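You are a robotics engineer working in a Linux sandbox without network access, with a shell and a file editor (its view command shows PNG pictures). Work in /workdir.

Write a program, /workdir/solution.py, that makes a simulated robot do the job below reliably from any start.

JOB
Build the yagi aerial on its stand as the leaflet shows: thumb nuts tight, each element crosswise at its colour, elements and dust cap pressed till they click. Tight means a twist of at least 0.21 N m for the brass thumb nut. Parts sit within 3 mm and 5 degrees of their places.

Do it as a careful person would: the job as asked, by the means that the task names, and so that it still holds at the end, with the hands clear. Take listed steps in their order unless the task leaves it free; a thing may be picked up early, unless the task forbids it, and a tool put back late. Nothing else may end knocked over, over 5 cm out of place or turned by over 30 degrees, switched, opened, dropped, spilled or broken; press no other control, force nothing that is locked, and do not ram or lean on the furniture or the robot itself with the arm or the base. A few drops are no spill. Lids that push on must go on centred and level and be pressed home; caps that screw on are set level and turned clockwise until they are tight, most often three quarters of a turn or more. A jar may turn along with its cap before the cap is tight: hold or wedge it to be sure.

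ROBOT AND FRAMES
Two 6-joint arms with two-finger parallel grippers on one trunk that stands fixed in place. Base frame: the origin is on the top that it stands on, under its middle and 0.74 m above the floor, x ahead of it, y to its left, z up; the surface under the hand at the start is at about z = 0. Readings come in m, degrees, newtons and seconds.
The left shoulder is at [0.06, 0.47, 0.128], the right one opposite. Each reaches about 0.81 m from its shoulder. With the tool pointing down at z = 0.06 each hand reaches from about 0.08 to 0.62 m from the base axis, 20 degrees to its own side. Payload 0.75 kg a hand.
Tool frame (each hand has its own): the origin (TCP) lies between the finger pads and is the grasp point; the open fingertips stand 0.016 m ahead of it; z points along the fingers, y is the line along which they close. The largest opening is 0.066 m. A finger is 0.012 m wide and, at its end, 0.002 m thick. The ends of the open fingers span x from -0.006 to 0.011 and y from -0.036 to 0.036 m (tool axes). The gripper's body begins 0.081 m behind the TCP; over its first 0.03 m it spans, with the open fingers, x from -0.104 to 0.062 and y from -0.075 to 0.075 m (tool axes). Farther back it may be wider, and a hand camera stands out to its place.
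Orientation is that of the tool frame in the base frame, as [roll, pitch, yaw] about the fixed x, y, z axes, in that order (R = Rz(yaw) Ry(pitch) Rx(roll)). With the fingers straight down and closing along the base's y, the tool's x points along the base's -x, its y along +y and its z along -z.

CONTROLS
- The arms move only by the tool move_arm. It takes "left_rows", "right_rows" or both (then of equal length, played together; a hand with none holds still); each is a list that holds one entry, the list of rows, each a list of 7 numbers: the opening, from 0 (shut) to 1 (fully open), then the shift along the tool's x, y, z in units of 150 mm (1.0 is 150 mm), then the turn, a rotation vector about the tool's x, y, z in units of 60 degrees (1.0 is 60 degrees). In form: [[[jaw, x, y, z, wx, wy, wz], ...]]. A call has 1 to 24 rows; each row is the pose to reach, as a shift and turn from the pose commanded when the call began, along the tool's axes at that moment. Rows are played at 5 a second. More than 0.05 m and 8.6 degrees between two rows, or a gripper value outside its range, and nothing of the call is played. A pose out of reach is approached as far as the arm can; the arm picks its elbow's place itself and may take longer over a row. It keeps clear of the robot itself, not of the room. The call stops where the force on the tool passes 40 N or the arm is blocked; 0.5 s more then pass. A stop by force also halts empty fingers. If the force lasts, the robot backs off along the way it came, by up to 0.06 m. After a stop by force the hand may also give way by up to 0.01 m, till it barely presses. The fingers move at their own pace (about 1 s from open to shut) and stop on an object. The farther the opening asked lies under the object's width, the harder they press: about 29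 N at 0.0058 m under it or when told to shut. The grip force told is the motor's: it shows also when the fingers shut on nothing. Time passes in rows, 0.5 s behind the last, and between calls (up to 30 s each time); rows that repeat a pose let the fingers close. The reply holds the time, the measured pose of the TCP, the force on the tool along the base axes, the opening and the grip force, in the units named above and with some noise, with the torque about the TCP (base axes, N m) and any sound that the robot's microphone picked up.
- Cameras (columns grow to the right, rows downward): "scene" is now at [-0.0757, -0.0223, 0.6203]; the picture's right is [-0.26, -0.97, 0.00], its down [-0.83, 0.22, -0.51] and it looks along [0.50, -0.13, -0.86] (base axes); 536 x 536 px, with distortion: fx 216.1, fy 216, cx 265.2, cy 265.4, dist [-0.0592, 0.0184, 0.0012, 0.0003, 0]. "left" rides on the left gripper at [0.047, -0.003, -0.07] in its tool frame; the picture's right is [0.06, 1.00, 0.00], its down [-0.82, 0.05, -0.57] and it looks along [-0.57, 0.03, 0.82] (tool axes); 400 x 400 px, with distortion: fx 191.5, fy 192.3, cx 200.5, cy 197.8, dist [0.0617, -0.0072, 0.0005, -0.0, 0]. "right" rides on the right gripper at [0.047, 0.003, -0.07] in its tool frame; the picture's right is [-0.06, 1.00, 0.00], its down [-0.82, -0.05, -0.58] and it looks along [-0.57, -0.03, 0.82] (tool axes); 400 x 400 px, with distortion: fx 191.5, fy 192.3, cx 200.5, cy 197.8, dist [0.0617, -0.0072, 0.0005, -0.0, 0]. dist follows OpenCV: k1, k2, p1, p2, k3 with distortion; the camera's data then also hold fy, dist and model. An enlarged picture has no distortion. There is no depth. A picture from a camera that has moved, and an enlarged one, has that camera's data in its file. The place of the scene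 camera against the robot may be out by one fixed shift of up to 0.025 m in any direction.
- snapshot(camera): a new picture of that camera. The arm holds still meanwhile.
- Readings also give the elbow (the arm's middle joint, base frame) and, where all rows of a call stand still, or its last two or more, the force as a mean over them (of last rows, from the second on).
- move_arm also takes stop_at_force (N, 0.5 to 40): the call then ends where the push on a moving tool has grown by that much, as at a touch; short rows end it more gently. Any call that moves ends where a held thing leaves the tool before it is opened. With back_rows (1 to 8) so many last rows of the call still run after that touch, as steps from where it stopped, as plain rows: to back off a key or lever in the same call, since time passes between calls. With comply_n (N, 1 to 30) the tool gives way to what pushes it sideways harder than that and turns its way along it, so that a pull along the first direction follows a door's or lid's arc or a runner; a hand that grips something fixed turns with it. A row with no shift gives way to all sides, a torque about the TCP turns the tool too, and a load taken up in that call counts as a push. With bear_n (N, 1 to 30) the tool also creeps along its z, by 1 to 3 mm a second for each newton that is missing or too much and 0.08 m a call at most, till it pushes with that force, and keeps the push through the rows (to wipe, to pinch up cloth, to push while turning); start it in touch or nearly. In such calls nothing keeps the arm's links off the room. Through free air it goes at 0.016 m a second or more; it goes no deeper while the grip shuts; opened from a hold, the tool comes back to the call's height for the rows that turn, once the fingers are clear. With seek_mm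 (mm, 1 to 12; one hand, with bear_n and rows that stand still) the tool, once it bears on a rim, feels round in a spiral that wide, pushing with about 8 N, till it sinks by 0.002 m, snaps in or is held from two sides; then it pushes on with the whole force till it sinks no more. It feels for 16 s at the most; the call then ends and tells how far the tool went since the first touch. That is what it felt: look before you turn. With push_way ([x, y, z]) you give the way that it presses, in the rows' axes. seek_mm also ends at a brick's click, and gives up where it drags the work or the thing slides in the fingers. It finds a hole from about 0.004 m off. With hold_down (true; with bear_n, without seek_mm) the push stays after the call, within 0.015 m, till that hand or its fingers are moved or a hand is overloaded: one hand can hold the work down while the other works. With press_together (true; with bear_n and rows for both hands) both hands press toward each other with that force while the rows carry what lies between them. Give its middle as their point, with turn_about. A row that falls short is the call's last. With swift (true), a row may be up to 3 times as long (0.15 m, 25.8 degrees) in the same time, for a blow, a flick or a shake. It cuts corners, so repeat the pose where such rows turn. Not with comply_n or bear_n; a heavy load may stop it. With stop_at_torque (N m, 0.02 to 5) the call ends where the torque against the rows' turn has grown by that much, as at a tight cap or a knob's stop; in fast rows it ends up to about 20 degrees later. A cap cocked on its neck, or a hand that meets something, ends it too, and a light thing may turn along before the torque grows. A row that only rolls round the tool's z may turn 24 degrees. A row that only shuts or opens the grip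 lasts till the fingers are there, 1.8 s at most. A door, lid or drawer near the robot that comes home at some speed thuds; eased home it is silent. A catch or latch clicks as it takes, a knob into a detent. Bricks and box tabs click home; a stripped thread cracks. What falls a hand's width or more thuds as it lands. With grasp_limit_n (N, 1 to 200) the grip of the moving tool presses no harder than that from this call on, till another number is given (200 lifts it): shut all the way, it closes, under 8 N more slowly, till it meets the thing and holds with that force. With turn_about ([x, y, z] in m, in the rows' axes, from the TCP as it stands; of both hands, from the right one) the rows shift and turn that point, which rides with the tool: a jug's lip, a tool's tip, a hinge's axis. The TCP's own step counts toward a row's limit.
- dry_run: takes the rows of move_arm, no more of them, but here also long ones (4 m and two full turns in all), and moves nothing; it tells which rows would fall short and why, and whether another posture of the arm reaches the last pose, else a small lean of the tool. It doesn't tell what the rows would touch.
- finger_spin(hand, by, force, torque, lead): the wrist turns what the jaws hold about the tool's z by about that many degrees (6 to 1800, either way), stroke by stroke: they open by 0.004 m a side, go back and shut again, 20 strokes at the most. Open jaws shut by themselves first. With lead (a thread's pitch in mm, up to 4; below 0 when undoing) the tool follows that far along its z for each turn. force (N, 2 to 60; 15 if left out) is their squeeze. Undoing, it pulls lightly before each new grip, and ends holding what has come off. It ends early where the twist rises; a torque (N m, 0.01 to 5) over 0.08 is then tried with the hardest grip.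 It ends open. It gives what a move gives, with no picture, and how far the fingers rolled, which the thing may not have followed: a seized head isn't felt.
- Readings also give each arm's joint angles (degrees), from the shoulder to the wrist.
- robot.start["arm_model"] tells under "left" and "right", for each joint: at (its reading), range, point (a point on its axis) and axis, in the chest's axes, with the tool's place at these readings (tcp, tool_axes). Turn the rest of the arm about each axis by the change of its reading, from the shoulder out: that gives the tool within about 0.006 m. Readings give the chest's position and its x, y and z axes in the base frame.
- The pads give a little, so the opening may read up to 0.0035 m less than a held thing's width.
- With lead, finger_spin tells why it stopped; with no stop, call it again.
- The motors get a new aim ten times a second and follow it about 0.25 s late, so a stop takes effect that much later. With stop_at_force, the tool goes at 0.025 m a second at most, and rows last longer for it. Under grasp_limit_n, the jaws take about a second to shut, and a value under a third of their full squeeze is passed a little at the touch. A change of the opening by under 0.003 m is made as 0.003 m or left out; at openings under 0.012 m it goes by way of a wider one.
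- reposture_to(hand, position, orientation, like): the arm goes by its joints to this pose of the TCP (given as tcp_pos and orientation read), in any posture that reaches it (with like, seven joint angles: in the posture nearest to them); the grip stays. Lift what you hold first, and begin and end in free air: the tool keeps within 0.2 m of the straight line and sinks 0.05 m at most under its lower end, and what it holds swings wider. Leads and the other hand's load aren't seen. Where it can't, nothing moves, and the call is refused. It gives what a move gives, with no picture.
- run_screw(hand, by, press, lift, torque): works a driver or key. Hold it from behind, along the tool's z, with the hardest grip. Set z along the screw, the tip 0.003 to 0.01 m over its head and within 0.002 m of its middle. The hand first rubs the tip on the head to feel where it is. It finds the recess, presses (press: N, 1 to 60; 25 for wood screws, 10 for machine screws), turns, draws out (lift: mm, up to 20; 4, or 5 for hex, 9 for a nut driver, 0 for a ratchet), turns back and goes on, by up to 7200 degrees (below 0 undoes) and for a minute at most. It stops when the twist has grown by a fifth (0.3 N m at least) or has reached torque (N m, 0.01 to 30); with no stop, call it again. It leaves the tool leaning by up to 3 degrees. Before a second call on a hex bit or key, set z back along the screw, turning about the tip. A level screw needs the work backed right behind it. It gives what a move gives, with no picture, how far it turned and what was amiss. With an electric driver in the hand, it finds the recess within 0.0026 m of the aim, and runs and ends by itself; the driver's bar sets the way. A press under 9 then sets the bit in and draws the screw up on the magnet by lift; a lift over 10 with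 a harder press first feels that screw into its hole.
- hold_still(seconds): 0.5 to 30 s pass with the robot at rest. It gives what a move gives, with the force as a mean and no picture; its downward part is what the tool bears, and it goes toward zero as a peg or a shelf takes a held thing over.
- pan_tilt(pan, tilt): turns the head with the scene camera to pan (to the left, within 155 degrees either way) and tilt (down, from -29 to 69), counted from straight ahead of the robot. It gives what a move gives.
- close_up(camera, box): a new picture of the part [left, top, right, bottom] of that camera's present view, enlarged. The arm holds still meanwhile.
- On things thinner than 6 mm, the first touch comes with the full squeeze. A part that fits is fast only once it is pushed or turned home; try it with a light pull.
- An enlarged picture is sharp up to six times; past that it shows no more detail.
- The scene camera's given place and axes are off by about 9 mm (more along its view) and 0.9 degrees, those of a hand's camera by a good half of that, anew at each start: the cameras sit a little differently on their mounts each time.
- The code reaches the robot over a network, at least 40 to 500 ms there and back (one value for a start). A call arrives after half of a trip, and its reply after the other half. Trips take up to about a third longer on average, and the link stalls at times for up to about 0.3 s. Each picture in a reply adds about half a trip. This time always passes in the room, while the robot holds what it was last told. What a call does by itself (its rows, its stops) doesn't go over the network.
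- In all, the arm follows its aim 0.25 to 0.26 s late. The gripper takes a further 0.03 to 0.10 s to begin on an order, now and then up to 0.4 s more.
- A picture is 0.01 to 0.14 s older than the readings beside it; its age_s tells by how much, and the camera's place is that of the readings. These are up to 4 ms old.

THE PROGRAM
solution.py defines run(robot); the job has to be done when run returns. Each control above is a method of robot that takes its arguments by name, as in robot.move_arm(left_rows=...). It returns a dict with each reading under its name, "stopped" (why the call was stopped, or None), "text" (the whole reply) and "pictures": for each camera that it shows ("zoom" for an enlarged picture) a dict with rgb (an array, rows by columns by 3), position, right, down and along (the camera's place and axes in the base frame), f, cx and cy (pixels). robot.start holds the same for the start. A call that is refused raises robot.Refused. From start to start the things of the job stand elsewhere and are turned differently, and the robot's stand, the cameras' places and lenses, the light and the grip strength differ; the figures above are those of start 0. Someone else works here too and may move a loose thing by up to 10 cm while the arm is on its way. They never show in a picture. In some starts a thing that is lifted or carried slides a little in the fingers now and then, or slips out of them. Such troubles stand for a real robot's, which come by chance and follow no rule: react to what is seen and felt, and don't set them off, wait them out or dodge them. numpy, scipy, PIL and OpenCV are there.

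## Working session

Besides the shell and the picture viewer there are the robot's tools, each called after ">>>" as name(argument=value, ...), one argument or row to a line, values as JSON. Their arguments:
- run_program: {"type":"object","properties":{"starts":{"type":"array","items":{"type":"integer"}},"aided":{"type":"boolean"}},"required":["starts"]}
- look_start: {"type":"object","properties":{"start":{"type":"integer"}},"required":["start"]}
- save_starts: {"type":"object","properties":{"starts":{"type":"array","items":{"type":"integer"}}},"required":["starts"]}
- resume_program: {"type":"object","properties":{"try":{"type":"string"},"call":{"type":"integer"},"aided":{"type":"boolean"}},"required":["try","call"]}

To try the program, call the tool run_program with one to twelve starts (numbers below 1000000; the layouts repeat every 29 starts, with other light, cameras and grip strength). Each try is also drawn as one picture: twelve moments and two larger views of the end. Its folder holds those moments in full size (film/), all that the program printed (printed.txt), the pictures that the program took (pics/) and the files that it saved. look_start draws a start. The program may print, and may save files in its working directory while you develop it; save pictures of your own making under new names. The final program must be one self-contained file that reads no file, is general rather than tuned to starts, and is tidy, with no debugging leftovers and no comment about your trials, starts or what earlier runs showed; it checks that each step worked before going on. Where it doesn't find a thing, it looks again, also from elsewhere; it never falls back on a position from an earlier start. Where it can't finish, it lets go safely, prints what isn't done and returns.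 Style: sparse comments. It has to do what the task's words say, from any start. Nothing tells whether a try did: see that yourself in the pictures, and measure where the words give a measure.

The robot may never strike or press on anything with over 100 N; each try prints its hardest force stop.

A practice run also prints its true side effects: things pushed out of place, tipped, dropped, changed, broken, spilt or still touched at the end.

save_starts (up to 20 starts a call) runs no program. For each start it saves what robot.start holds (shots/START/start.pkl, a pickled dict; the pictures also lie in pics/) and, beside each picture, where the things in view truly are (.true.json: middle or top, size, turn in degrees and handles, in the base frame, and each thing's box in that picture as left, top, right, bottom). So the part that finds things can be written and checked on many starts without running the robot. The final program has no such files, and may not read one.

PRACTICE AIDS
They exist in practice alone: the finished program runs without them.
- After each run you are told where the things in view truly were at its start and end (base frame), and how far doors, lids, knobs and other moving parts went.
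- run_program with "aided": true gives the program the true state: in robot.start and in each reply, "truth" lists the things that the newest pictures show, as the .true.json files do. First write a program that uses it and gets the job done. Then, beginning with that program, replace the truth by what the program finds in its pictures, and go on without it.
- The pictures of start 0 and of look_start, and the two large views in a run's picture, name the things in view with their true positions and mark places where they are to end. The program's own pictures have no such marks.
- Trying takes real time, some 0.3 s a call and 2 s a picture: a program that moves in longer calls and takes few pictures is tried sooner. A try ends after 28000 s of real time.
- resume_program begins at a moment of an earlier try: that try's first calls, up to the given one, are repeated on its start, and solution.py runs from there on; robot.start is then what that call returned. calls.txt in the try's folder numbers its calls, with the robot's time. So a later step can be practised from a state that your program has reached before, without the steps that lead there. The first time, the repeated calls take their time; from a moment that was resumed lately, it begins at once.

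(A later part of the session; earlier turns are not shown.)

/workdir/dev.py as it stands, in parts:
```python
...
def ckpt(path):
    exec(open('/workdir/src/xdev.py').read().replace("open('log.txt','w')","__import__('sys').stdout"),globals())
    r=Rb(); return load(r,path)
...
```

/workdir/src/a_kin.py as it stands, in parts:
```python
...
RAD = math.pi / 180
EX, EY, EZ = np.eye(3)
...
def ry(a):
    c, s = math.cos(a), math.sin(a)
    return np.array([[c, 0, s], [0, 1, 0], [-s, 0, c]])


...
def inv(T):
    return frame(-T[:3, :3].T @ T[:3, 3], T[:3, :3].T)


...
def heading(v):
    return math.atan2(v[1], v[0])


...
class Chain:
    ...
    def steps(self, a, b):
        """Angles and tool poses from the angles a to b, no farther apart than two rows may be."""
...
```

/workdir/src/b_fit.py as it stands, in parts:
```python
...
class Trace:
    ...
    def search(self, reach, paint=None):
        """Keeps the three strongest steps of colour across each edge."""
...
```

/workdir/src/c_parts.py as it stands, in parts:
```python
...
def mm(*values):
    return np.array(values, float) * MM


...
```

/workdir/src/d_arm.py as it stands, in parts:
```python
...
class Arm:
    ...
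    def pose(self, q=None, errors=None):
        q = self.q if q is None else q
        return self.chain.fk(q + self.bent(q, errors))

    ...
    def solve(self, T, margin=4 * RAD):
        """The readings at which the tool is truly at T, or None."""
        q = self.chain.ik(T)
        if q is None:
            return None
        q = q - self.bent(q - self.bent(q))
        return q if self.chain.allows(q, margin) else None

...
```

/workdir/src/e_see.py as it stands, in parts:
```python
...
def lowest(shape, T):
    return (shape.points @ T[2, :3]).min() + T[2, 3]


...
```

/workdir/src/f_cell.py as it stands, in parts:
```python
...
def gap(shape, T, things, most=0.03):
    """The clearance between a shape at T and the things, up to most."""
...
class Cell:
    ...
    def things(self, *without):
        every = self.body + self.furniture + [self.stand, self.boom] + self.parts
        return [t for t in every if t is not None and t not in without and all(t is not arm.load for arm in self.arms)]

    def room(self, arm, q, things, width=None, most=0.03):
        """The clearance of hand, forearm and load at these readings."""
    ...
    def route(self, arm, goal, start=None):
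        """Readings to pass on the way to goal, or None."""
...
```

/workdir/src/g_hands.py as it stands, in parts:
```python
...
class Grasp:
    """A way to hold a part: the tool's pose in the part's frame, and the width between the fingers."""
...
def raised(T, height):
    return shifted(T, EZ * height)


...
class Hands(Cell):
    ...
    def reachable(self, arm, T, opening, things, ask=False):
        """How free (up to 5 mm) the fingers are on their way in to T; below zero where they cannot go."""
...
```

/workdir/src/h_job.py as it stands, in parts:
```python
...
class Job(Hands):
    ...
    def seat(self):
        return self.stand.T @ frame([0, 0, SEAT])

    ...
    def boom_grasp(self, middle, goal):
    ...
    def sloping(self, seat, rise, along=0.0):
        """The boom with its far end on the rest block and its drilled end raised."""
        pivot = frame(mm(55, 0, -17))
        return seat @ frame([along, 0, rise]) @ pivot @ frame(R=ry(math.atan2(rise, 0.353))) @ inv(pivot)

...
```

```bash
cd /workdir && sed -n '/STEP 2 /,$p' runs/046_start28/log.txt | cut -c1-220 | head -60; cat lg.sh; cat dev.py
```

```text
[112] STEP 2 put the boom on the studs
[112] boom right [224.8   0.    1. ] [1. 0. 0.]
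[115]    fit 0.754 [ 1.06 -1.22  3.67  0.31  0.02 -0.13]
[118]    fit 0.732 [-0.03 -0.23 -0.14  0.03  0.06  0.03]
[126]    hold 0.603 [-0.45 -1.58 -1.01  0.02 -0.    0.09]
   SAY 127 stopped in row 3 (right hand): the force on the tool passed its limit at 51 N (the readings are from after the stop); the commanded pose is now the measured one
[127] TROUBLE stopped in row 3 (right hand): the force on the tool passed its limit at 51 N (the readings are from after the stop); the commanded pose is now the measured one
[133] boom right [224.8   0.    1. ] [1. 0. 0.]
[136]    fit 0.744 [ 1.96  2.48  5.74  0.53 -0.22 -0.27]
[139]    fit 0.74 [-0.04  0.05 -0.15  0.03 -0.03 -0.  ]
[145]    hold 0.579 [ 0.2   1.08 -3.06 -0.03 -0.02 -0.13]
   SAY 146 stopped in row 3 (right hand): the force on the tool passed its limit at 48 N (the readings are from after the stop); the commanded pose is now the measured one
[146] TROUBLE stopped in row 3 (right hand): the force on the tool passed its limit at 48 N (the readings are from after the stop); the commanded pose is now the measured one
[152] boom right [224.8   0.    1. ] [1. 0. 0.]
[155]    fit 0.75 [ 1.73 -0.14  2.26  0.59 -0.27 -0.37]
[158]    fit 0.734 [-0.36  0.23  0.01  0.01 -0.14  0.05]
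[166]    hold 0.586 [ 0.14 -0.81 -0.63  0.21  0.02  0.05]
   SAY 167 stopped in row 3 (right hand): the force on the tool passed its limit at 52 N (the readings are from after the stop); the commanded pose is now the measured one
[167] TROUBLE stopped in row 3 (right hand): the force on the tool passed its limit at 52 N (the readings are from after the stop); the commanded pose is now the measured one
[173] boom right [224.8   0.    1. ] [1. 0. 0.]
[176]    fit 0.749 [ 2.14  2.39 12.43  1.09 -0.57 -0.28]
[179]    fit 0.735 [-0.12 -0.27 -0.19 -0.05 -0.19 -0.02]
[187]    hold 0.611 [ 0.27 -0.55 -0.08  0.13  0.03 -0.  ]
   SAY 188 stopped in row 3 (right hand): the force on the tool passed its limit at 53 N (the readings are from after the stop); the commanded pose is now the measured one
[188] TROUBLE stopped in row 3 (right hand): the force on the tool passed its limit at 53 N (the readings are from after the stop); the commanded pose is now the measured one
[194] boom right [224.8   0.    1. ] [1. 0. 0.]
[197]    fit 0.746 [ 1.31  2.35 10.69  1.14 -0.5  -0.16]
[200]    fit 0.734 [-0.13 -0.12  0.33 -0.01 -0.14 -0.02]
[208]    hold 0.609 [ 0.17  0.73 -0.18  0.03 -0.   -0.05]
   SAY 209 stopped in row 3 (right hand): the force on the tool passed its limit at 49 N (the readings are from after the stop); the commanded pose is now the measured one
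[209] TROUBLE stopped in row 3 (right hand): the force on the tool passed its limit at 49 N (the readings are from after the stop); the commanded pose is now the measured one
[215] boom right [224.8   0.    1. ] [1. 0. 0.]
[218]    fit 0.756 [ 1.06 -0.13  4.63  0.8  -0.36 -0.23]
[221]    fit 0.739 [ 0.1   0.06  0.36  0.01 -0.08  0.04]
[227]    hold 0.656 [ 0.37  0.6  -0.05  0.12 -0.05 -0.01]
   SAY 228 stopped in row 3 (right hand): the force on the tool passed its limit at 49 N (the readings are from after the stop); the commanded pose is now the measured one
[228] TROUBLE stopped in row 3 (right hand): the force on the tool passed its limit at 49 N (the readings are from after the stop); the commanded pose is now the measured one
[228] FAILED 2 stopped in row 3 (right hand): the force on the tool passed its limit at 49 N (the readings are from after the stop); the commanded pose is now the measured one
[228] CHECKPOINT fail calls 228 clock 381.1 real 436 cpu 22
#!/bin/bash
# lg.sh RUN [pattern]: condensed log
cd /workdir; sed 's/stopped in row//; s/; the commanded pose is now the measured one//; s/the torque grew by the amount asked/TQ/' runs/$1/log.txt | grep -v 'would fall short' | grep -E "${2:-TROUBLE|FAILED|DONE|Trace|Error|restage|wrench|left the|passed its}" | cut -c1-${3:-170}
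from common import *
import os,time
for f in sorted(os.path.basename(p)[:-3] for p in glob.glob('/workdir/src/[a-m]_*.py')): exec(open(f'/workdir/src/{f}.py').read())
def draw(view,items,scale=2,covers=()):
    im=cv2.resize(view.rgb,None,fx=scale,fy=scale,interpolation=cv2.INTER_CUBIC)
    for shape,T in items:
        t=Trace(view,shape,T,covers)
        for uv,a in zip(t.uv,t.along):
            p=(uv+.5)*scale-.5
            cv2.line(im,tuple(((p-a*2)*16).astype(int)),tuple(((p+a*2)*16).astype(int)),(255,0,255),1,cv2.LINE_AA,4)
    return im
def fit_dims(items,builder,D,names,rounds=(6,4,3),prior=None,sig=1.5):
    """items: list of [view,T,extraD]"""
    import inspect
    D={**{k:p.default for k,p in inspect.signature(builder).parameters.items() if k in names},**D}
    for reach in rounds:
        tr=[]
        for it in items:
            sh=builder(**{**D,**it[2]}); it[1]=fit_shape([it[0]],sh,it[1],doubt(.03,4) if prior is None else prior,reaches=(reach,)).T
            t=Trace(it[0],sh,it[1]); t.search(reach); tr.append(t)
        n=len(names); N=n+6*len(items)
        H=np.zeros((N,N)); g=np.zeros(N)
        for k,(it,t) in enumerate(zip(items,tr)):
            miss,w,J=t.misses(it[1],reach*.4); eye=apply(inv(it[1]),it[0].eye)
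            Jd=np.zeros((len(miss),n))
            for j,nm in enumerate(names):
                P,_,_,_,idx=builder(**{**D,**it[2],nm:D[nm]+1e-3}).seen(eye)
                m={i:p for i,p in zip(idx,P)}; P2=np.array([m.get(i,p) for i,p in zip(t.index,t.P)])
                dd=(P2-t.P)/1e-3; dd[np.linalg.norm(dd,axis=1)>.005]=0
                Jd[:,j]=((dd@it[1][:3,:3].T)*J[:,:3]).sum(1)
            F=np.zeros((len(miss),N)); F[:,:n]=Jd; F[:,n+6*k:n+6*k+6]=J
            H+=(F*w[:,None]).T@F; g+=F.T@(w*miss)
            H[n+6*k:n+6*k+6,n+6*k:n+6*k+6]+=doubt(.03,4)
        H[:n,:n]+=np.eye(n)/sig**2
        x=np.linalg.solve(H,g)
        for j,nm in enumerate(names): D[nm]+=x[j]
        for k,it in enumerate(items): it[1]=nudged(it[1],x[n+6*k:n+6*k+6])
    sd=np.sqrt(np.diag(np.linalg.inv(H)))
    print({nm:(round(float(D[nm]),2),round(float(sd[j]),2)) for j,nm in enumerate(names)})
    return D
class Rb: pass
def ckpt(path):
    exec(open('/workdir/src/xdev.py').read().replace("open('log.txt','w')","__import__('sys').stdout"),globals())
    r=Rb(); return load(r,path)
def handview(c,arm,path,held=False):
    p=loadpic(path); q=arm.chain.ik(camera_pose(p)@inv(arm.nominal_eye))
    return View(p,arm.mount() if held else arm.pose(q)@arm.mount()),q
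```

```bash
cd /workdir && cat > t.py <<'E'
import glob,re
for d in sorted(glob.glob('runs/04[0-9]_start*')):
    try: L=open(d+'/log.txt').read().split('\n')
    except: continue
    step=-1; o={}; st=None
    for l in L:
        m=re.search(r'STEP (\d+)',l)
        if m: step=int(m.group(1))
        m=re.search(r'   boom ([\d.]+) \[\s*(\S+)\s+(\S+)',l)
        if m and float(m.group(1))>.5: o[step]=float(m.group(2))
        m=re.search(r'straight (\w+) ([\d.]+) \[\s*(\S+)\s+(\S+)',l)
        if m: st=m.group(4)
    if o: print(d[5:],'straight',st,' '.join(f'{k}:{v:.1f}' for k,v in o.items()))
E
python3 t.py; sed -n '56,144p' runs/046_start2/log.txt | cut -c1-200
```

```text
040_start10 straight 0.59 7:1.6 8:1.2 9:1.1 10:1.0 11:1.1 12:1.2 13:1.1 14:0.9 15:0.8 16:0.6 17:0.4
040_start11 straight 0.32 7:-1.3 8:-1.0 9:-1.0 10:-1.0 11:-0.9 12:-0.9 13:-0.8 14:-1.0 15:-0.8 16:-0.9 17:-0.8 18:-0.8 19:-0.8
040_start12 straight 0.77 7:-0.3 8:-0.2 9:-0.2 10:-0.1 11:-0.1 12:-0.0 13:-0.3
040_start13 straight -0.77 7:-0.1 8:0.1 9:0.2 10:1.2 11:0.7 12:0.3 13:-0.2 14:-0.6 15:-0.8 16:-1.1 17:-1.6 18:-1.9 19:-2.5
040_start2 straight 0.85 7:0.6 8:0.3 9:0.3 10:0.6 11:0.3 12:0.5 13:0.1
040_start4 straight -0.75 7:-0.3 8:-0.3 9:-0.6 10:-0.5 11:-0.6 12:-0.6 13:-0.8 14:-1.0 15:-1.0 16:-1.1 17:-1.2 18:-1.4 19:-1.6
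040_start5 straight 0.59 7:0.4 8:0.2 9:0.1 10:-0.3 11:-0.2 12:-0.6 13:-0.3 14:-0.3 15:-0.7 16:-0.7 17:-0.6 18:-0.8 19:-0.8
040_start7 straight 0.59 7:0.6 8:0.6 9:0.5 10:1.8 11:1.7 12:1.4 13:1.3 14:0.8 15:0.6 16:0.4 17:0.6 18:0.3 19:0.1
040_start8 straight -0.37 7:0.1 8:0.1 9:0.0 10:0.1 11:-0.0 12:0.2 13:0.1 14:0.0 15:-0.1 16:0.1 17:-0.1 18:-0.3 19:-0.5
044_start10 straight None 17:0.5 18:0.3 19:0.4
045_start12 straight 0.48 7:-0.7 8:-0.7 9:-0.3 10:-0.3 11:-0.3 12:-0.1 13:-0.5 14:-0.7 15:-0.3 16:-0.4 17:-0.6 18:-0.3 19:-0.4
045_start14 straight 0.47 7:0.7 8:0.4 9:0.3 10:0.3 11:0.2 12:0.3 13:-0.0 14:-0.1 15:-0.1 16:0.0 17:-0.3 18:-0.4 19:-0.4
045_start15 straight 1.23 7:0.6 8:0.4 9:0.3 10:0.3 11:0.3 12:0.0 13:-0.1 14:-0.2 15:-0.1 16:-0.2 17:-0.1 18:-0.1 19:-0.4
045_start17 straight 0.37 7:-0.8 8:-0.9 9:-0.9 10:0.3 11:0.3 12:0.5 13:0.6 14:0.5 15:0.4 16:0.6 17:0.8 18:0.8 19:0.8
045_start18 straight -0.05 7:-0.3 8:-0.2 9:0.1 10:0.2 11:0.1 12:0.3 13:0.4 14:0.3 15:0.5 16:0.6 17:0.5 18:0.4 19:0.5
045_start2 straight -0.22 7:0.9 8:0.7 9:0.9 10:0.6 11:0.8 12:0.8 13:0.7 14:0.5 15:0.4 16:0.3 17:0.1 18:-0.1 19:0.1
045_start22 straight 0.06 7:0.1 8:0.3 9:0.2 10:1.2 11:1.1 12:0.9 13:0.6 14:0.3 15:0.3
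045_start9 straight 0.69 7:1.3 8:1.2 9:2.3 10:2.0 11:2.0 12:1.7 13:1.0 14:1.0 15:0.7 16:0.6 17:0.1 18:0.2 19:-0.3
046_start0 straight -0.65 7:-1.2 8:-1.2 9:-1.4 10:-1.3 11:-1.2 12:-1.1 13:-1.1 14:-1.0 15:-1.3 16:-1.3 17:-1.2 18:-1.3 19:-1.2
046_start16 straight 0.44 7:-0.9 8:-0.6 9:2.0 10:1.7 11:1.4 12:1.3 13:0.9 14:0.4 15:0.1 16:-0.1 17:-1.0 18:-1.0 19:-1.2
046_start19 straight 0.79 7:0.2 8:0.9 9:1.1 10:1.0 11:1.1 12:0.9 13:1.0 14:0.9 15:1.2 16:1.0 17:0.8 18:0.7 19:0.6
046_start2 straight 0.74 7:-1.1 8:-1.7 9:-2.1 10:-2.6 11:-3.0 12:-3.6 13:-4.1 14:-4.8 15:-5.3 16:-5.4 17:-6.1 18:-6.5
046_start20 straight 0.05 7:-0.3 8:-0.4 9:0.8 10:0.7 11:1.0 12:0.9 13:0.8 14:0.6 15:0.6 16:0.5 17:0.5 18:0.5 19:0.4
046_start21 straight -0.99 7:-0.4 8:-0.6 9:-0.5 10:-0.7 11:-0.6 12:-0.6 13:-0.8 14:-0.8 15:-0.5 16:-0.7 17:-1.1 18:-0.8 19:-1.0
046_start22 straight 0.81 7:0.7 8:0.7 9:0.8 10:2.1 11:1.8 12:1.9 13:1.5 14:1.1 15:0.9 16:1.0 17:0.7 18:0.5 19:0.3
046_start6 straight 0.78 7:-0.8 8:-0.7 9:-0.6 10:1.2 11:1.4 12:1.1 13:0.7 14:0.9 15:1.0 16:0.6 17:0.4 18:0.3 19:0.1
[165]    seated 0.826 [-2.4   0.01 -1.01] [ 0.29 -0.02  0.03]
[165] CHECKPOINT s2 calls 165 clock 269.1 real 331 cpu 22
[165] STEP 3 straighten the boom
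[168]    site 0.717 [-0.14  0.44  2.6   0.24  0.04 -0.04]
[169]    straight right 0.764 [ 0.6   0.74 -2.14]
[169] CHECKPOINT s3 calls 169 clock 279.8 real 340 cpu 23
[169] STEP 4 clear the bench beside the boom
[169] site nut [362.15 240.23  10.35] easy True
[169] site yellow [179.26  97.     6.5 ] easy True
[169] site blue [ 394.16 -350.54    6.18] easy True
[169] site white [ 155. -200.    8.] easy True
[169] site yellow [ 253.   -198.74   14.87] easy True
[175] site blue [ 270.26 -337.44   14.51] easy True
[175] CHECKPOINT s4 calls 175 clock 285.6 real 351 cpu 26
[175] STEP 5 tighten thumb nut 1
[175] fetch nut [362.15 240.23  10.35] cost 0.44
[178] pick nut left score 0.806 shift [ 0.53 -1.27 -2.61  0.13  0.52 -0.93] low -2.612
[180] pick nut left score 0.781 shift [-0.25  0.2   0.72  0.32  0.37 -2.35] low -2.193
[183]    at [-0.62  0.64  0.09  0.05  0.09 -0.14] [1.0, -0.3, 4.1]
[184]    width 28.9 30.0
[186]    hold nut 0.737 [-0.3  -0.76 -0.99  0.25  0.28  0.  ] loose 0.753 [ 0.33 -1.54  1.48]
[189]    hold nut 0.802 [ 0.24 -0.03 -0.23  0.13  0.1   0.1 ] loose 0.802 [ 0.21 -0.21  0.  ]
[190]    site 0.626 [-0.21 -1.66 -1.26  0.05 -0.23 -0.09]
[193]    hover [ 0.54  0.65 15.01]
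[195]    hover [-1.14  1.72 13.71]
[197]    hover [-0.8   0.74 13.3 ]
[199]    hover [-0.69  0.7  14.88]
[201]    hover [ 0.58  0.52 13.99]
[203]    hold nut 0.432 [ 1.74  0.05 -1.81 -0.23 -0.44 -0.03] loose 0.753 [ -1.4   -0.62 -10.24]
[203]    set [-0.34 -0.21 11.15  9.44  3.01  0.03] [2.4, -3.5, 11.6]
[205]    hover [ 0.17  0.4  14.27]
[207]    hold nut 0.635 [ 1.23 -0.11 -1.24  0.13 -0.53  0.03] loose 0.853 [ -1.93  -0.43 -10.24]
[207]    set [-0.77  1.45  9.8   9.58  2.2   0.32] [5.1, -7.2, 2.4]
[219]    roll None 163.996 [-0.21, -0.02, 0.01] [-0.2, -1.8, 7.8] [281.32 130.17  84.23]
[221]    height [-1.39  1.03  6.99]
[227]    roll None 164.126 [-0.18, -0.13, 0.07] [-3.9, 5.9, 2.4] [280.55 130.49  83.45]
[229]    height [-1.09  0.99  6.1 ]
[234]    roll None 164.262 [0.17, 0.16, 0.06] [6.0, -8.1, 0.2] [282.12 129.57  84.03]
[236]    height [-0.97  1.07  4.66]
[242]    roll None 164.119 [0.17, 0.09, 0.02] [7.9, -10.0, -2.0] [281.84 129.38  81.74]
[244]    height [-1.26  1.17  3.52]
[249]    roll None 164.401 [0.45, -0.05, -0.03] [-5.2, 6.0, 1.7] [282.74 128.79  81.3 ]
[251]    height [-1.21  1.37  2.42]
[257]    roll None 164.28 [-0.07, 0.21, 0.07] [6.5, -7.9, -1.3] [281.82 129.76  81.09]
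[259]    height [-1.16  1.16  1.37]
   SAY 265 stopped in row 4 (left hand): the torque grew by the amount asked; the commanded pose is now the measured one
[265]    roll stopped in row 4 (left hand): the torque grew by the amount asked; the commanded pose is now the measured one -120.591 [-0.14, -0.21, -0.05] [-0.4, 0.1, 0.3] [283.54 131.99  75.39]
[267]    height [-0.75  1.98  0.75]
[283]    wrench [0.   0.13 0.12 0.08 0.07 0.03 0.03 0.06 0.01 0.07 0.13 0.11] [-5.7, 3.8, 9.9]
[285]    height [-0.51  1.98  0.61]
   SAY 291 stopped in row 11 (left hand): the torque grew by the amount asked; the commanded pose is now the measured one
[291]    roll stopped in row 11 (left hand): the torque grew by the amount asked; the commanded pose is now the measured one -33.284 [-0.07, -0.12, -0.2] [-0.1, -0.4, 0.6] [280.32 129.76  80.28]
[293]    height [-0.04  1.51  0.26]
[300]    wrench [0.   0.25 0.34 0.43] [-1.2, -0.7, 5.5]
[302]    height [0.27 1.48 0.44]
[304] CHECKPOINT s5 calls 304 clock 480.6 real 568 cpu 28
[304] STEP 6 tighten thumb nut 2
[304] fetch nut [358.54 312.55  10.24] cost 0.117
[307] pick nut left score 0.801 shift [ 0.41 -1.12 -2.19  0.36  0.81  1.52] low -2.242
[309] pick nut left score 0.788 shift [-0.33  0.26  0.66  0.14  0.54  2.71] low -1.842
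[313]    at [-0.72  0.47 -0.36 -0.06  0.04 -0.05] [0.6, -1.1, 5.1]
[314]    width 28.5 30.0
[316]    hold nut 0.697 [ 0.48  0.67 -1.09 -0.02 -0.04 -0.  ] loose 0.703 [ 0.74 -1.3   0.66]
[318]    hold nut 0.79 [-0.   -0.03 -0.07  0.19  0.25  0.  ] loose 0.804 [ 0.4  -0.39  1.13]
[319]    site 0.62 [-1.31 -0.51 -0.57  0.01 -0.38 -0.25]
[322]    hover [-0.07  0.78 14.4 ]
[324]    hover [ 1.15  0.06 16.47]
[326]    hover [-0.71  0.26 14.28]
[328]    hover [-0.96  1.15 13.94]
[330]    hover [ 0.43  0.11 14.66]
[332]    hold nut 0.807 [-0.28 -0.01  0.09  0.06  0.23  0.  ] loose 0.808 [ 0.11 -0.21  1.09]
[332]    set [ 0.3   0.97  6.45  0.04 -0.06 -0.06] [4.0, -4.7, 14.0]
[341]    roll None 164.281 [0.1, 0.08, 0.03] [-0.1, -0.7, -7.5] [282.85  74.11  86.63]
[343]    height [ 0.53 -0.12  5.17]
[348]    roll None 165.037 [-0.15, -0.13, 0.01] [2.6, -4.1, -6.6] [282.24  74.53  83.07]
[350]    height [0.32 0.   3.94]
[355]    roll None 164.506 [0.03, -0.14, 0.06] [-5.6, 9.0, 0.4] [282.62  74.33  81.52]
[357]    height [ 0.38 -0.04  2.61]
[361]    roll None 164.572 [0.03, 0.18, 0.06] [4.7, -7.2, -1.0] [282.2   74.72  81.55]
[363]    height [ 0.19 -0.07  1.48]
[368]    roll None 164.44 [0.0, 0.04, 0.02] [3.6, -6.4, -4.3] [282.12  74.42  80.35]
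[370]    height [ 0.35 -0.03  0.44]
   SAY 375 stopped in row 17 (left hand): the torque grew by the amount asked; the commanded pose is now the measured one
[375]    roll stopped in row 17 (left hand): the torque grew by the amount asked; the commanded pose is now the measured one 33.719 [-0.18, -0.18, -0.06] [-1.1, 2.2, -2.3] [282.37  74.84  78.24]
[377]    height [ 1.54 -0.64 -0.72]
[390]    wrench [0.   0.13 0.18 0.19 0.2  0.22 0.26 0.22 0.3  0.4 ] [1.8, -3.1, -0.3]
[392]    height [ 1.56 -0.92 -0.43]
[394] CHECKPOINT s6 calls 394 clock 622.7 real 737 cpu 29
[394] STEP 7 press in element 1 (black)
```

```bash
cd /workdir && cat > t.py <<'E'
from dev import *
c=ckpt('runs/046_start28/ck_s1.pkl')
print('boom',c.boom.T[:3,3]*1e3,heading(c.boom.T[:,0])/RAD, 'stand',c.stand.T[:3,3]*1e3,heading(c.stand.T[:,0])/RAD)
for t in c.furniture+c.parts: print(t.kind,t.lo*1e3,t.hi*1e3)
goal=c.sloping(c.seat(),0.0323,0.012)
arm,g=c.boom_grasp(228,goal)
arm.q=arm.solve(raised(c.boom.T@g.T,0.05)); arm.load=c.boom; arm.hold=inv(g.T); arm.width=0.022
print('q',arm.q/RAD)
gq=arm.solve(raised(goal,0.025)@inv(arm.hold),0)
path=c.route(arm,gq)
for q in path: print(q/RAD, arm.pose(q)[:3,3]*1e3)
for a,b in zip([arm.q]+path,path):
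    for q,T in arm.chain.steps(a,b): print('   ',q/RAD,T[:3,3]*1e3, lowest(c.boom.shape,arm.pose(q)@arm.hold)*1e3, c.room(arm,q,c.things())*1e3)
E
python3 t.py; sed -n '120,130p' runs/046_start28/calls.txt | cut -c1-900; cat src/a_kin.py | sed -n '60,174p'
```

```text
boom [480.35 193.07  20.27] -100.06169084487912 stand [298.   226.9    0.27] -90.36865615974106
furniture [ 538.48 -330.44    0.28] [767.63 108.95 270.55]
furniture [629.16 424.95  -0.06] [912.99 652.57 110.11]
furniture [267.29 291.07   0.11] [327.46 483.14  20.23]
furniture [ 260.34 -509.33    0.57] [ 324.51 -284.23   20.71]
furniture [ 622.73 -710.96    0.59] [ 899.1  -441.45  110.78]
blue [ 329.16 -252.34    0.  ] [ 363.69 -213.     19.59]
yellow [339.94 134.87  -0.  ] [374.63 182.38  12.61]
yellow [ 421.19 -598.21    0.73] [ 455.46 -553.84   13.23]
blue [176.18 -41.9   -0.  ] [211.09   5.56  12.62]
white [317.06 219.68   0.  ] [362.43 259.1   28.79]
yellow [ 337.53 -332.52    0.28] [ 388.55 -299.39   12.7 ]
blue [ 365.72 -455.98    0.65] [ 410.81 -420.96   14.08]
cap [391.19 356.04   0.18] [407.14 371.97  14.33]
nut [403.35 255.54   0.  ] [433.29 285.45  15.39]
red [ 437.63 -380.63    0.68] [ 486.22 -346.21   13.47]
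yellow [ 168.09 -440.96    0.66] [ 217.05 -405.8    13.89]
blue [ 156.  -142.5    0. ] [ 204.  -109.5   12. ]
red [134.64 172.89   0.  ] [188.7  206.33  12.25]
nut [480.57 268.94   0.47] [510.65 299.04  16.1 ]
red [309.19 -26.01   7.98] [344.27  26.04  20.11]
black [110.62 312.84   0.22] [145.95 372.39  12.87]
q [ 48.53  57.4   26.89   3.03  96.6  -29.71]
[ 48.54  29.19  70.77   3.03  80.76 -29.71] [383.92 -94.56 110.  ]
[ 61.13  30.22  69.22   5.54  76.69 -27.3 ] [296.48 -10.79 110.  ]
[ 61.13  30.48  70.11   5.55  75.54 -27.35] [296.48 -10.79 103.16]
    [ 48.53  48.    41.52   3.03  91.32 -29.71] [422.84 -43.63  87.77] 67.80580345904117 30.0
    [ 48.54  38.59  56.14   3.03  86.04 -29.71] [403.07 -66.04 101.28] 80.93923372125727 30.0
    [ 48.54  29.19  70.77   3.03  80.76 -29.71] [377.55 -95.08 109.7 ] 88.85347071530948 30.0
    [ 52.73  29.53  70.25   3.87  79.4  -28.9 ] [351.19 -65.64 109.56] 81.42017952325105 30.0
    [ 56.93  29.88  69.73   4.71  78.05 -28.1 ] [322.25 -38.1  109.6 ] 73.90544151416881 29.01968102036907
    [ 61.13  30.22  69.22   5.54  76.69 -27.3 ] [290.85 -12.71 109.81] 66.61526268102666 30.0
    [ 61.13  30.48  70.11   5.55  75.54 -27.35] [290.89 -12.75 102.98] 59.77777681426194 24.44822447109507
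120 243.6 s move_arm
121 244.9 s move_arm
122 246.2 s move_arm
123 247.5 s move_arm
124 249.6 s move_arm
125 250.0 s close_up
126 250.6 s close_up
127 252.3 s move_arm
128 253.5 s move_arm
129 254.6 s reposture_to
130 255.9 s move_arm
    """T after a shift x[:3] and a turn x[3:] about its own origin, both in outer axes."""
    return frame(T[:3, 3] + x[:3], rot(x[3:6]) @ T[:3, :3])


def between(A, B):
    return np.r_[B[:3, 3] - A[:3, 3], rotvec(B[:3, :3] @ A[:3, :3].T)]


def unit(v):
    return v / (np.linalg.norm(v) + 1e-12)


def wrap(a):
    return (a + math.pi) % (2 * math.pi) - math.pi


def heading(v):
    return math.atan2(v[1], v[0])


def pointing(yaw, lean=0.0):
    """Tool axes, fingers down; the camera looks toward yaw. lean > 0 swings the fingers that way too."""
    return rz(yaw) @ np.diag([-1.0, 1, -1]) @ ry(-lean)


class Chain:
    """Six-joint arm with a spherical wrist, sized from the robot's arm model."""
    FLANGE = np.array([[0, 0, 1.0], [0, 1, 0], [-1, 0, 0]])
    USED = [0, 1, 3, 4, 5, 6]

    def __init__(self, model, chest):
        pts = np.array(model['point'])
        self.side = 1.0 if model['axis'][0][2] > 0 else -1.0
        self.base = pts[1] + chest
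        upper = pts[3] - pts[1]
        self.l1 = np.linalg.norm(upper)
        self.l2 = np.linalg.norm(pts[5] - pts[3])
        self.l3 = np.linalg.norm(np.array(model['tcp']) - pts[5])
        self.crook = math.atan2(0.05955, 0.3)
        self.lo, self.hi = np.array(model['range'])[self.USED].T * RAD

    def links(self, q):
        s = self.side
        R1 = rz(s * q[0])
        R2 = R1 @ ry(q[1] + self.crook)
        elbow = self.base + R2[:, 2] * self.l1
        R3 = R1 @ ry(q[1] + q[2] - math.pi / 2)
        wrist = elbow + R3[:, 0] * self.l2
        R4 = R3 @ rx(s * q[3])
        R5 = R4 @ ry(q[4])
        T = frame(wrist + R5[:, 0] * self.l3, R5 @ rx(s * q[5]) @ self.FLANGE)
        axes = np.array([s * EZ, R1[:, 1], R1[:, 1], s * R3[:, 0], R4[:, 1], s * R5[:, 0]])
        return T, np.array([self.base, self.base, elbow, wrist, wrist, wrist]), axes

    def fk(self, q):
        return self.links(q)[0]

    def jacobian(self, q):
        T, pts, axes = self.links(q)
        return np.hstack([np.cross(axes, T[:3, 3] - pts), axes]).T

    def refined(self, q, T):
        """Joint angles near q that put the tool at T."""
        scale = np.array([1, 1, 1, 0.2, 0.2, 0.2])
        for _ in range(2):
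            J = self.jacobian(q) * scale[:, None]
            q = q + np.linalg.solve(J.T @ J + 1e-4 * np.eye(6), J.T @ (between(self.fk(q), T) * scale))
        return q

    def ik(self, T, margin=0.0):
        """Joint angles with the elbow up and the wrist bent downward, or None."""
        w = T[:3, 3] - T[:3, 2] * self.l3 - self.base
        r, d = math.hypot(w[0], w[1]), np.linalg.norm(w)
        c = (self.l1 ** 2 + self.l2 ** 2 - d * d) / (2 * self.l1 * self.l2)
        if abs(c) > 0.999:
            return None
        inner = math.acos(c)
        upper = math.atan2(r, w[2]) - math.asin(self.l2 * math.sin(inner) / d)
        head = math.atan2(w[1], w[0])
        q1 = upper - self.crook
        q2 = math.pi - inner + self.crook
        M = (rz(head) @ ry(q1 + q2 - math.pi / 2)).T @ T[:3, :3] @ self.FLANGE.T
        q = np.array([self.side * head, q1, q2, self.side * math.atan2(M[1, 0], -M[2, 0]),
                      math.acos(np.clip(M[0, 0], -1, 1)), self.side * math.atan2(M[0, 1], M[0, 2])])
        return q if self.allows(q, margin) else None

    def allows(self, q, margin):
        return bool(np.all(q > self.lo + margin) and np.all(q < self.hi - margin))

    def weight(self, q):
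        """The torque of the arm's weight on each joint."""
        T, pts, axes = self.links(q)
        shoulder, elbow, wrist = pts[1:4]
        places = np.array([shoulder + 0.7 * (elbow - shoulder), elbow + 0.35 * (wrist - elbow), elbow + 0.83 * (wrist - elbow),
                           wrist + 0.05 * T[:3, 2], apply(T, [-0.01, 0, -0.1])])
        carried = np.triu(np.ones((6, 5)), -1) * [0.8, 0.32, 0.41, 0.12, 0.8]
        lever = carried @ places - carried.sum(1)[:, None] * pts
        return 9.81 * (lever[:, 0] * axes[:, 1] - lever[:, 1] * axes[:, 0])

    def steps(self, a, b):
        """Angles and tool poses from the angles a to b, no farther apart than two rows may be."""
        count = 1
        while True:
            angles = np.linspace(a, b, count + 1)
            poses = [self.fk(q) for q in angles]
            D = np.array([between(*pair) for pair in zip(poses, poses[1:])])
            excess = max(np.linalg.norm(D[:, :3], axis=1).max() / 0.047, np.linalg.norm(D[:, 3:], axis=1).max() / RAD / 8.3)
            if excess <= 1:
                return list(zip(angles, poses))[1:]
            count = math.ceil(count * excess)


def tool_pose(reply, hand):
    R = Rotation.from_euler('xyz', reply[hand + '_orientation'], degrees=True).as_matrix()
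    return frame(reply[hand + '_tcp_pos'], R)
```

View /workdir/runs/046_start28/film.png

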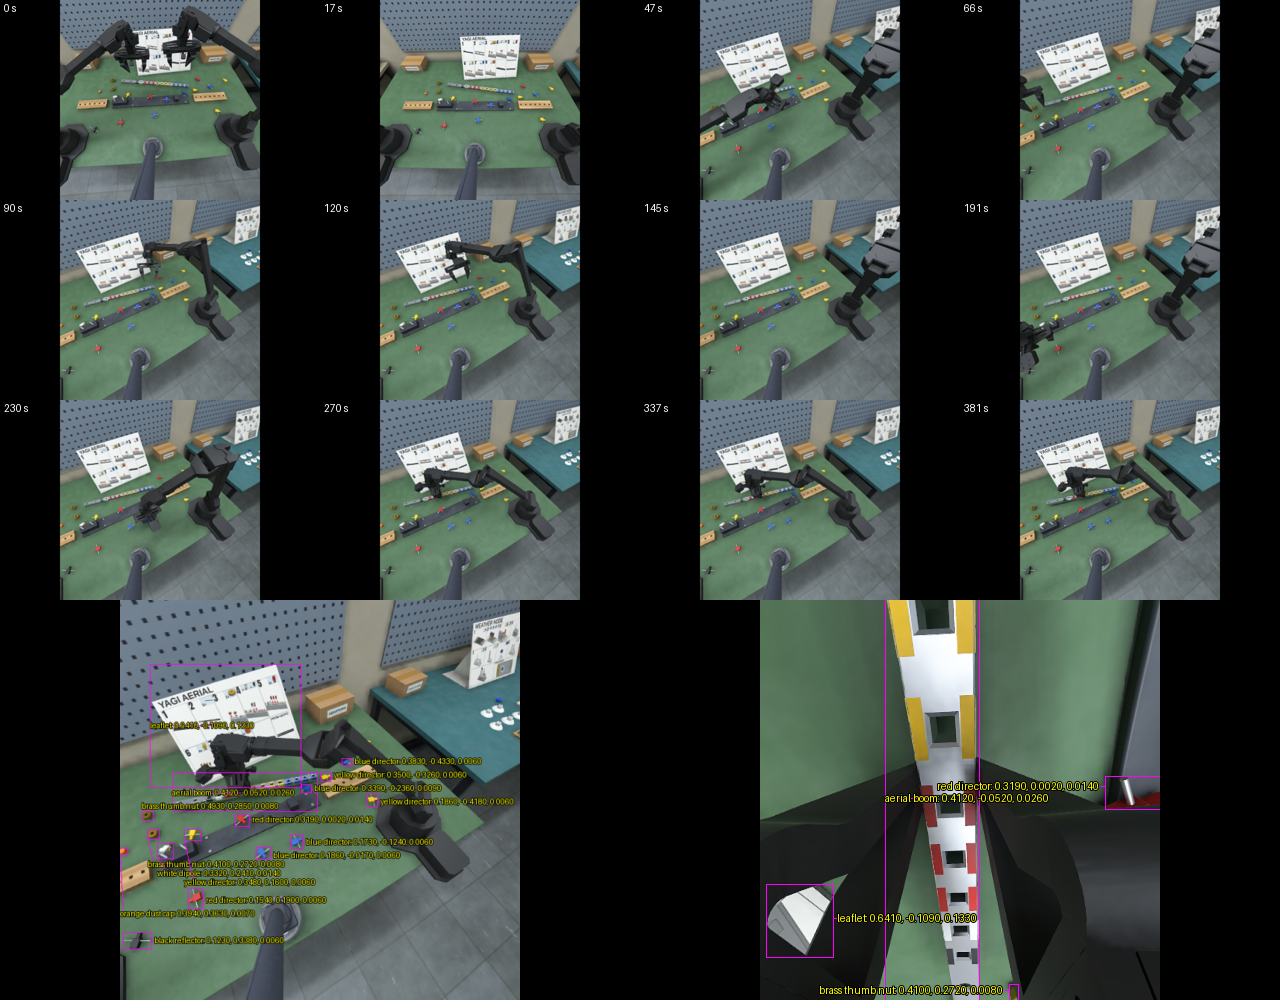

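```bash
cd /workdir && cat > t.py <<'E'
from dev import *
c=ckpt('runs/046_start28/ck_fail.pkl')
a=c.arms[1]
print(a.reply['text'][:1500])
print(a.q/RAD,a.pose()[:3,3]*1e3, a.lead/RAD)
E
python3 t.py; python3 cp.py 046_start28 115 118 125 126 ; cat cp.py
```

```text
clock: 381.1
left_tcp_pos: [0.1409, 0.7166, 0.3064]
left_orientation: [-179.8, 1.3, -107.7]
left_wrist_force: [0.8, 0.6, 0.1]
left_torque: [-0.03, 0.0, 0.02]
left_gripper_width: 0.0659
left_finger_force: 0.1
left_joint angles: [-72.0, -17.9, 0.0, 93.6, 0.2, 103.0, 0.3]
left_elbow: [0.0488, 0.4362, 0.4321]
right_tcp_pos: [0.4134, -0.0535, 0.0347]
right_orientation: [174.3, -3.9, -103.7]
right_wrist_force: [-13.7, -15.0, -4.8]
right_torque: [0.2, -0.11, 0.0]
right_gripper_width: 0.022
right_finger_force: 31.3
right_joint angles: [48.5, 50.6, 0.0, 46.9, 3.2, 88.6, -27.9]
right_elbow: [0.239, -0.2678, 0.2719]
right joints allow a turn about the tool's z of: [200.0, -140.0]
chest position: [0.0, -0.0002, 0.1281]
chest axes: [[1.0, 0.0, -0.0001], [0.0, 1.0, 0.0], [0.0001, 0.0, 1.0]]
head pan, tilt: [-28.1, 56.0]
stops so far: 6, the hardest at 53 N
stopped in row 3 (right hand): the force on the tool passed its limit at 49 N (the readings are from after the stop); the commanded pose is now the measured one
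[ 48.52  50.73  46.74   3.23  88.64 -27.84] [418.94 -53.12  35.45] [[-0.1  -2.38 -1.53  0.03  0.09  0.12]
 [ 0.22 -0.56 -0.75  0.    0.    0.  ]]
[115, 118, 125, 126]
from common import *
import sys,os
def picmap(d):
    calls=[int(l.split()[0]) for l in open(d+'/calls.txt') if l.split() and l.split()[0].isdigit() and l.split()[-1] in('close_up','snapshot')]
    F=sorted([f for f in glob.glob(d+'/pics/*.png') if not os.path.basename(f).startswith('000_')],key=lambda f:int(f.split('/')[-1].split('_')[0]))
    return dict(zip(calls[len(calls)-len(F):],[f[:-4] for f in F]))
if __name__=='__main__':
    d='runs/'+sys.argv[1]; M=picmap(d); want=[]
    for a in sys.argv[2:]:
        lo,hi=(a.split('-')*2)[:2]; want+=[c for c in M if int(lo)<=c<=int(hi)]
    ims=[cv2.resize(np.array(Image.open(M[c]+'.png').convert('RGB')),(400,400),interpolation=cv2.INTER_AREA) for c in want]
    for im,c in zip(ims,want): cv2.putText(im,str(c),(5,25),0,.8,(255,0,255),2)
    tile(ims,min(4,len(ims)),size=400 if len(ims)<=8 else 300); print(want)
```

```bash
cd /workdir && cat > t.py <<'E'
from dev import *
c=ckpt('runs/046_start23/ck_s1.pkl')
print('boom',c.boom.T[:3,3]*1e3,heading(c.boom.T[:,0])/RAD, 'stand',c.stand.T[:3,3]*1e3,heading(c.stand.T[:,0])/RAD)
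for t in c.furniture+c.parts: print(t.kind,t.lo*1e3,t.hi*1e3, 'gap to boom',round(gap(t.shape,t.T,[c.boom],0.1)*1e3))
goal=c.sloping(c.seat(),0.0323,0.012); boom=c.boom
for arm, shift, tilt, side in itertools.product(c.arms, (0, -12, 12), (0, 15, -15, 28, -28), (1, -1)):
    grasp = Grasp(mm(228 + shift, 0, -15 + 5 * abs(math.sin(tilt * RAD))), ry(tilt * RAD) @ -EZ, EY * side, 22)
    ends = [arm.solve(T @ grasp.T) for T in (boom.T, goal, raised(goal, 0.04))]
    if ends[0] is not None and ends[1] is not None:
        print(arm.hand,shift,tilt,side,[None if q is None else np.round(q/RAD) for q in ends[:2]], c.reachable(arm, boom.T @ grasp.T, grasp.opening, c.things(boom)), (boom.T@grasp.T)[:3,3]*1e3)
E
python3 t.py; sed -n '/STEP 1 /,$p' runs/046_start23/log.txt | cut -c1-200
```

```text
boom [ 419.48 -348.69   20.31] 88.73720051566211 stand [237.43 277.64   0.29] -89.34301041192565
furniture [ 467.87 -235.87    0.31] [690.25 204.56 270.32] gap to boom 34
furniture [558.99 484.56   0.32] [863.27 686.8  110.34] gap to boom 100
furniture [199.82 340.62   0.29] [262.61 533.47  20.3 ] gap to boom 100
furniture [ 214.43 -458.9     0.29] [ 279.89 -233.5    20.3 ] gap to boom 100
furniture [ 574.58 -667.38    0.32] [ 895.31 -376.78  110.35] gap to boom 100
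blue [ 313.39 -226.45    0.  ] [ 347.01 -178.37   12.32] gap to boom 62
red [157.9  596.66   0.29] [210.58 631.4   13.73] gap to boom 100
yellow [ 322.35 -315.83    0.75] [ 357.48 -273.8    13.76] gap to boom 52
white [164.03  99.59   0.03] [209.71 143.59  22.77] gap to boom 100
yellow [ 323.67 -507.76    0.3 ] [ 358.45 -458.8    13.67] gap to boom 95
yellow [291.84 423.83   0.3 ] [326.57 472.18  12.59] gap to boom 100
red [ 299.22 -139.41    0.  ] [333.98 -86.59  12.47] gap to boom 79
nut [306.63 359.29   0.  ] [336.5  389.33  15.15] gap to boom 100
cap [307.82 594.35   0.3 ] [323.7  610.36  14.32] gap to boom 100
red [303.78  75.14   0.71] [357.59 109.46  12.91] gap to boom 61
blue [331.  -10.5   0. ] [379.   22.5  12. ] gap to boom 37
nut [438.01 255.73   0.31] [468.12 285.83  15.94] gap to boom 100
blue [ 117.01 -278.43    0.  ] [ 151.98 -233.9    12.46] gap to boom 100
blue [ 39.09 310.78   0.28] [ 81.23 345.15  12.73] gap to boom 100
yellow [  32.72 -371.98    0.28] [  67.09 -326.04   12.89] gap to boom 100
black [319.01 267.35   2.57] [377.44 303.85  15.97] gap to boom 100
right 0 0 1 [array([ 44.,  37.,  74.,  -1.,  70., -43.]), array([ 69.,  36.,  66.,   1.,  75., 160.])] -1.0 [ 424.57 -117.55   21.31]
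right 0 0 -1 [array([ 43.,  36.,  76.,  -1.,  69., 136.]), array([ 69.,  37.,  63.,   1.,  76., -20.])] -1.0 [ 424.43 -123.95   21.31]
right 0 15 1 [array([ 48.,  47.,  58., -10.,  88., -37.]), array([ 67.,  27.,  84.,  10.,  52., 153.])] -1.0 [ 424.66 -113.52   21.23]
right 0 15 -1 [array([ 47.,  45.,  60., -10.,  87., 142.]), array([ 67.,  27.,  82.,   9.,  53., -27.])] -1.0 [ 424.53 -119.7    22.89]
right 0 -15 1 [array([ 39.,  31.,  87.,  14.,  54., -56.]), array([ 71.,  51.,  38.,  -4., 102., 162.])] -1.0 [ 424.48 -121.8    22.89]
right 0 -15 -1 [array([ 38.,  30.,  88.,  14.,  54., 123.]), array([ 71.,  54.,  33.,  -4., 104., -18.])] -1.0 [ 424.34 -127.98   21.23]
right 0 28 1 [array([ 51.,  58.,  40., -18., 106., -37.]), array([ 64.,  21.,  97.,  25.,  35., 138.])] -1.0 [ 424.73 -110.41   20.28]
right 0 28 -1 [array([ 50.,  56.,  43., -18., 105., 143.]), array([ 65.,  22.,  96.,  24.,  36., -41.])] -1.0 [ 424.61 -116.06   23.29]
right -12 0 1 [array([ 43.,  36.,  77.,  -1.,  68., -44.]), array([ 70.,  39.,  61.,   1.,  77., 161.])] -1.0 [ 424.31 -129.55   21.31]
right -12 0 -1 [array([ 42.,  35.,  79.,  -1.,  68., 135.]), array([ 70.,  40.,  58.,   1.,  78., -19.])] -1.0 [ 424.17 -135.95   21.31]
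right -12 15 1 [array([ 47.,  44.,  62., -11.,  86., -38.]), array([ 67.,  28.,  81.,   9.,  54., 154.])] -1.0 [ 424.4  -125.52   21.23]
right -12 15 -1 [array([ 46.,  43.,  64., -11.,  85., 142.]), array([ 68.,  29.,  79.,   9.,  55., -26.])] -1.0 [ 424.26 -131.7    22.89]
right -12 -15 1 [array([ 38.,  29.,  89.,  14.,  54., -57.]), array([ 72.,  57.,  26.,  -4., 107., 162.])] -1.0 [ 424.22 -133.8    22.89]
right -12 28 1 [array([ 50.,  55.,  46., -18., 103., -37.]), array([ 65.,  23.,  94.,  24.,  36., 140.])] -1.0 [ 424.47 -122.41   20.28]
right -12 28 -1 [array([ 50.,  53.,  49., -18., 102., 143.]), array([ 65.,  24.,  93.,  23.,  37., -39.])] -1.0 [ 424.34 -128.06   23.29]
right 12 0 1 [array([ 45.,  39.,  71.,  -1.,  71., -42.]), array([ 69.,  34.,  70.,   1.,  73., 159.])] -1.0 [ 424.84 -105.55   21.31]
right 12 0 -1 [array([ 44.,  38.,  73.,  -1.,  70., 137.]), array([ 69.,  35.,  68.,   1.,  74., -20.])] -1.0 [ 424.7  -111.95   21.31]
right 12 15 1 [array([ 49.,  49.,  54., -10.,  90., -37.]), array([ 66.,  25.,  88.,  10.,  51., 152.])] -1.0 [ 424.93 -101.52   21.23]
right 12 15 -1 [array([ 48.,  48.,  56., -10.,  89., 143.]), array([ 66.,  25.,  86.,  10.,  52., -28.])] -1.0 [ 424.79 -107.7    22.89]
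right 12 -15 1 [array([ 40.,  32.,  85.,  13.,  55., -54.]), array([ 71.,  47.,  46.,  -4.,  98., 162.])] -1.0 [ 424.74 -109.8    22.89]
right 12 -15 -1 [array([ 39.,  32.,  86.,  14.,  55., 125.]), array([ 71.,  49.,  42.,  -4.,  99., -18.])] -1.0 [ 424.61 -115.98   21.23]
right 12 28 1 [array([ 51.,  62.,  31., -18., 110., -38.]), array([ 64.,  20., 100.,  26.,  34., 136.])] -1.0 [425.   -98.42  20.28]
right 12 28 -1 [array([ 51.,  60.,  35., -18., 108., 142.]), array([ 64.,  20.,  99.,  26.,  35., -43.])] -1.0 [ 424.87 -104.07   23.29]
[86] STEP 1 clear the stand
[88] site yellow [ 343.45 -298.2     7.25] easy True
[90] site blue [ 138.58 -253.79    6.23] easy True
[95] site black [345.45 289.96   9.27] easy True
[95] site nut [321.56 374.31  10.26] easy True
[95] site blue [ 324.39 -202.72    6.16] easy True
[97] site red [329.82  86.93   6.81] easy True
[102] site red [ 311.77 -111.53    6.24] easy True
[111] site white [187.77 120.73  11.4 ] easy True
[111] site blue [251.76 -17.23  13.18] easy False
[111] restage blue right width 0.018 open 0.032 cost 0.0 from [251.76 -17.23  13.18] to [355.   10.5   6. ] 0 0
[113] pick blue right score 0.768 shift [ 2.55 -2.15  2.68 -1.96 -2.79  0.03] low 10.127
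[115] pick blue right score 0.78 shift [-0.18  0.31  0.49  0.53  1.88  0.07] low 10.169
[123]    at [ 0.36  0.58 -0.17  0.29  0.03 -0.17] [-3.7, -11.9, 1.0]
[124]    width 17.0 18.0
[126]    hold blue 0.727 [-0.63 -0.99 -0.09  0.29  0.22  0.06] loose 0.76 [-0.39  0.03  4.4 ]
[128]    hold blue 0.857 [-0.03  0.    0.1   0.08  0.32 -0.04] loose 0.862 [ 0.12 -0.03  0.98]
[132] CHECKPOINT s1 calls 132 clock 229.2 real 255 cpu 20
[132] STEP 2 put the boom on the studs
[132] TROUBLE there is no way to take the boom
[132] TROUBLE there is no way to take the boom
[132] TROUBLE there is no way to take the boom
[132] TROUBLE there is no way to take the boom
[132] TROUBLE there is no way to take the boom
[132] TROUBLE there is no way to take the boom
[132] FAILED 2 there is no way to take the boom
[132] CHECKPOINT fail calls 132 clock 229.2 real 255 cpu 20
```

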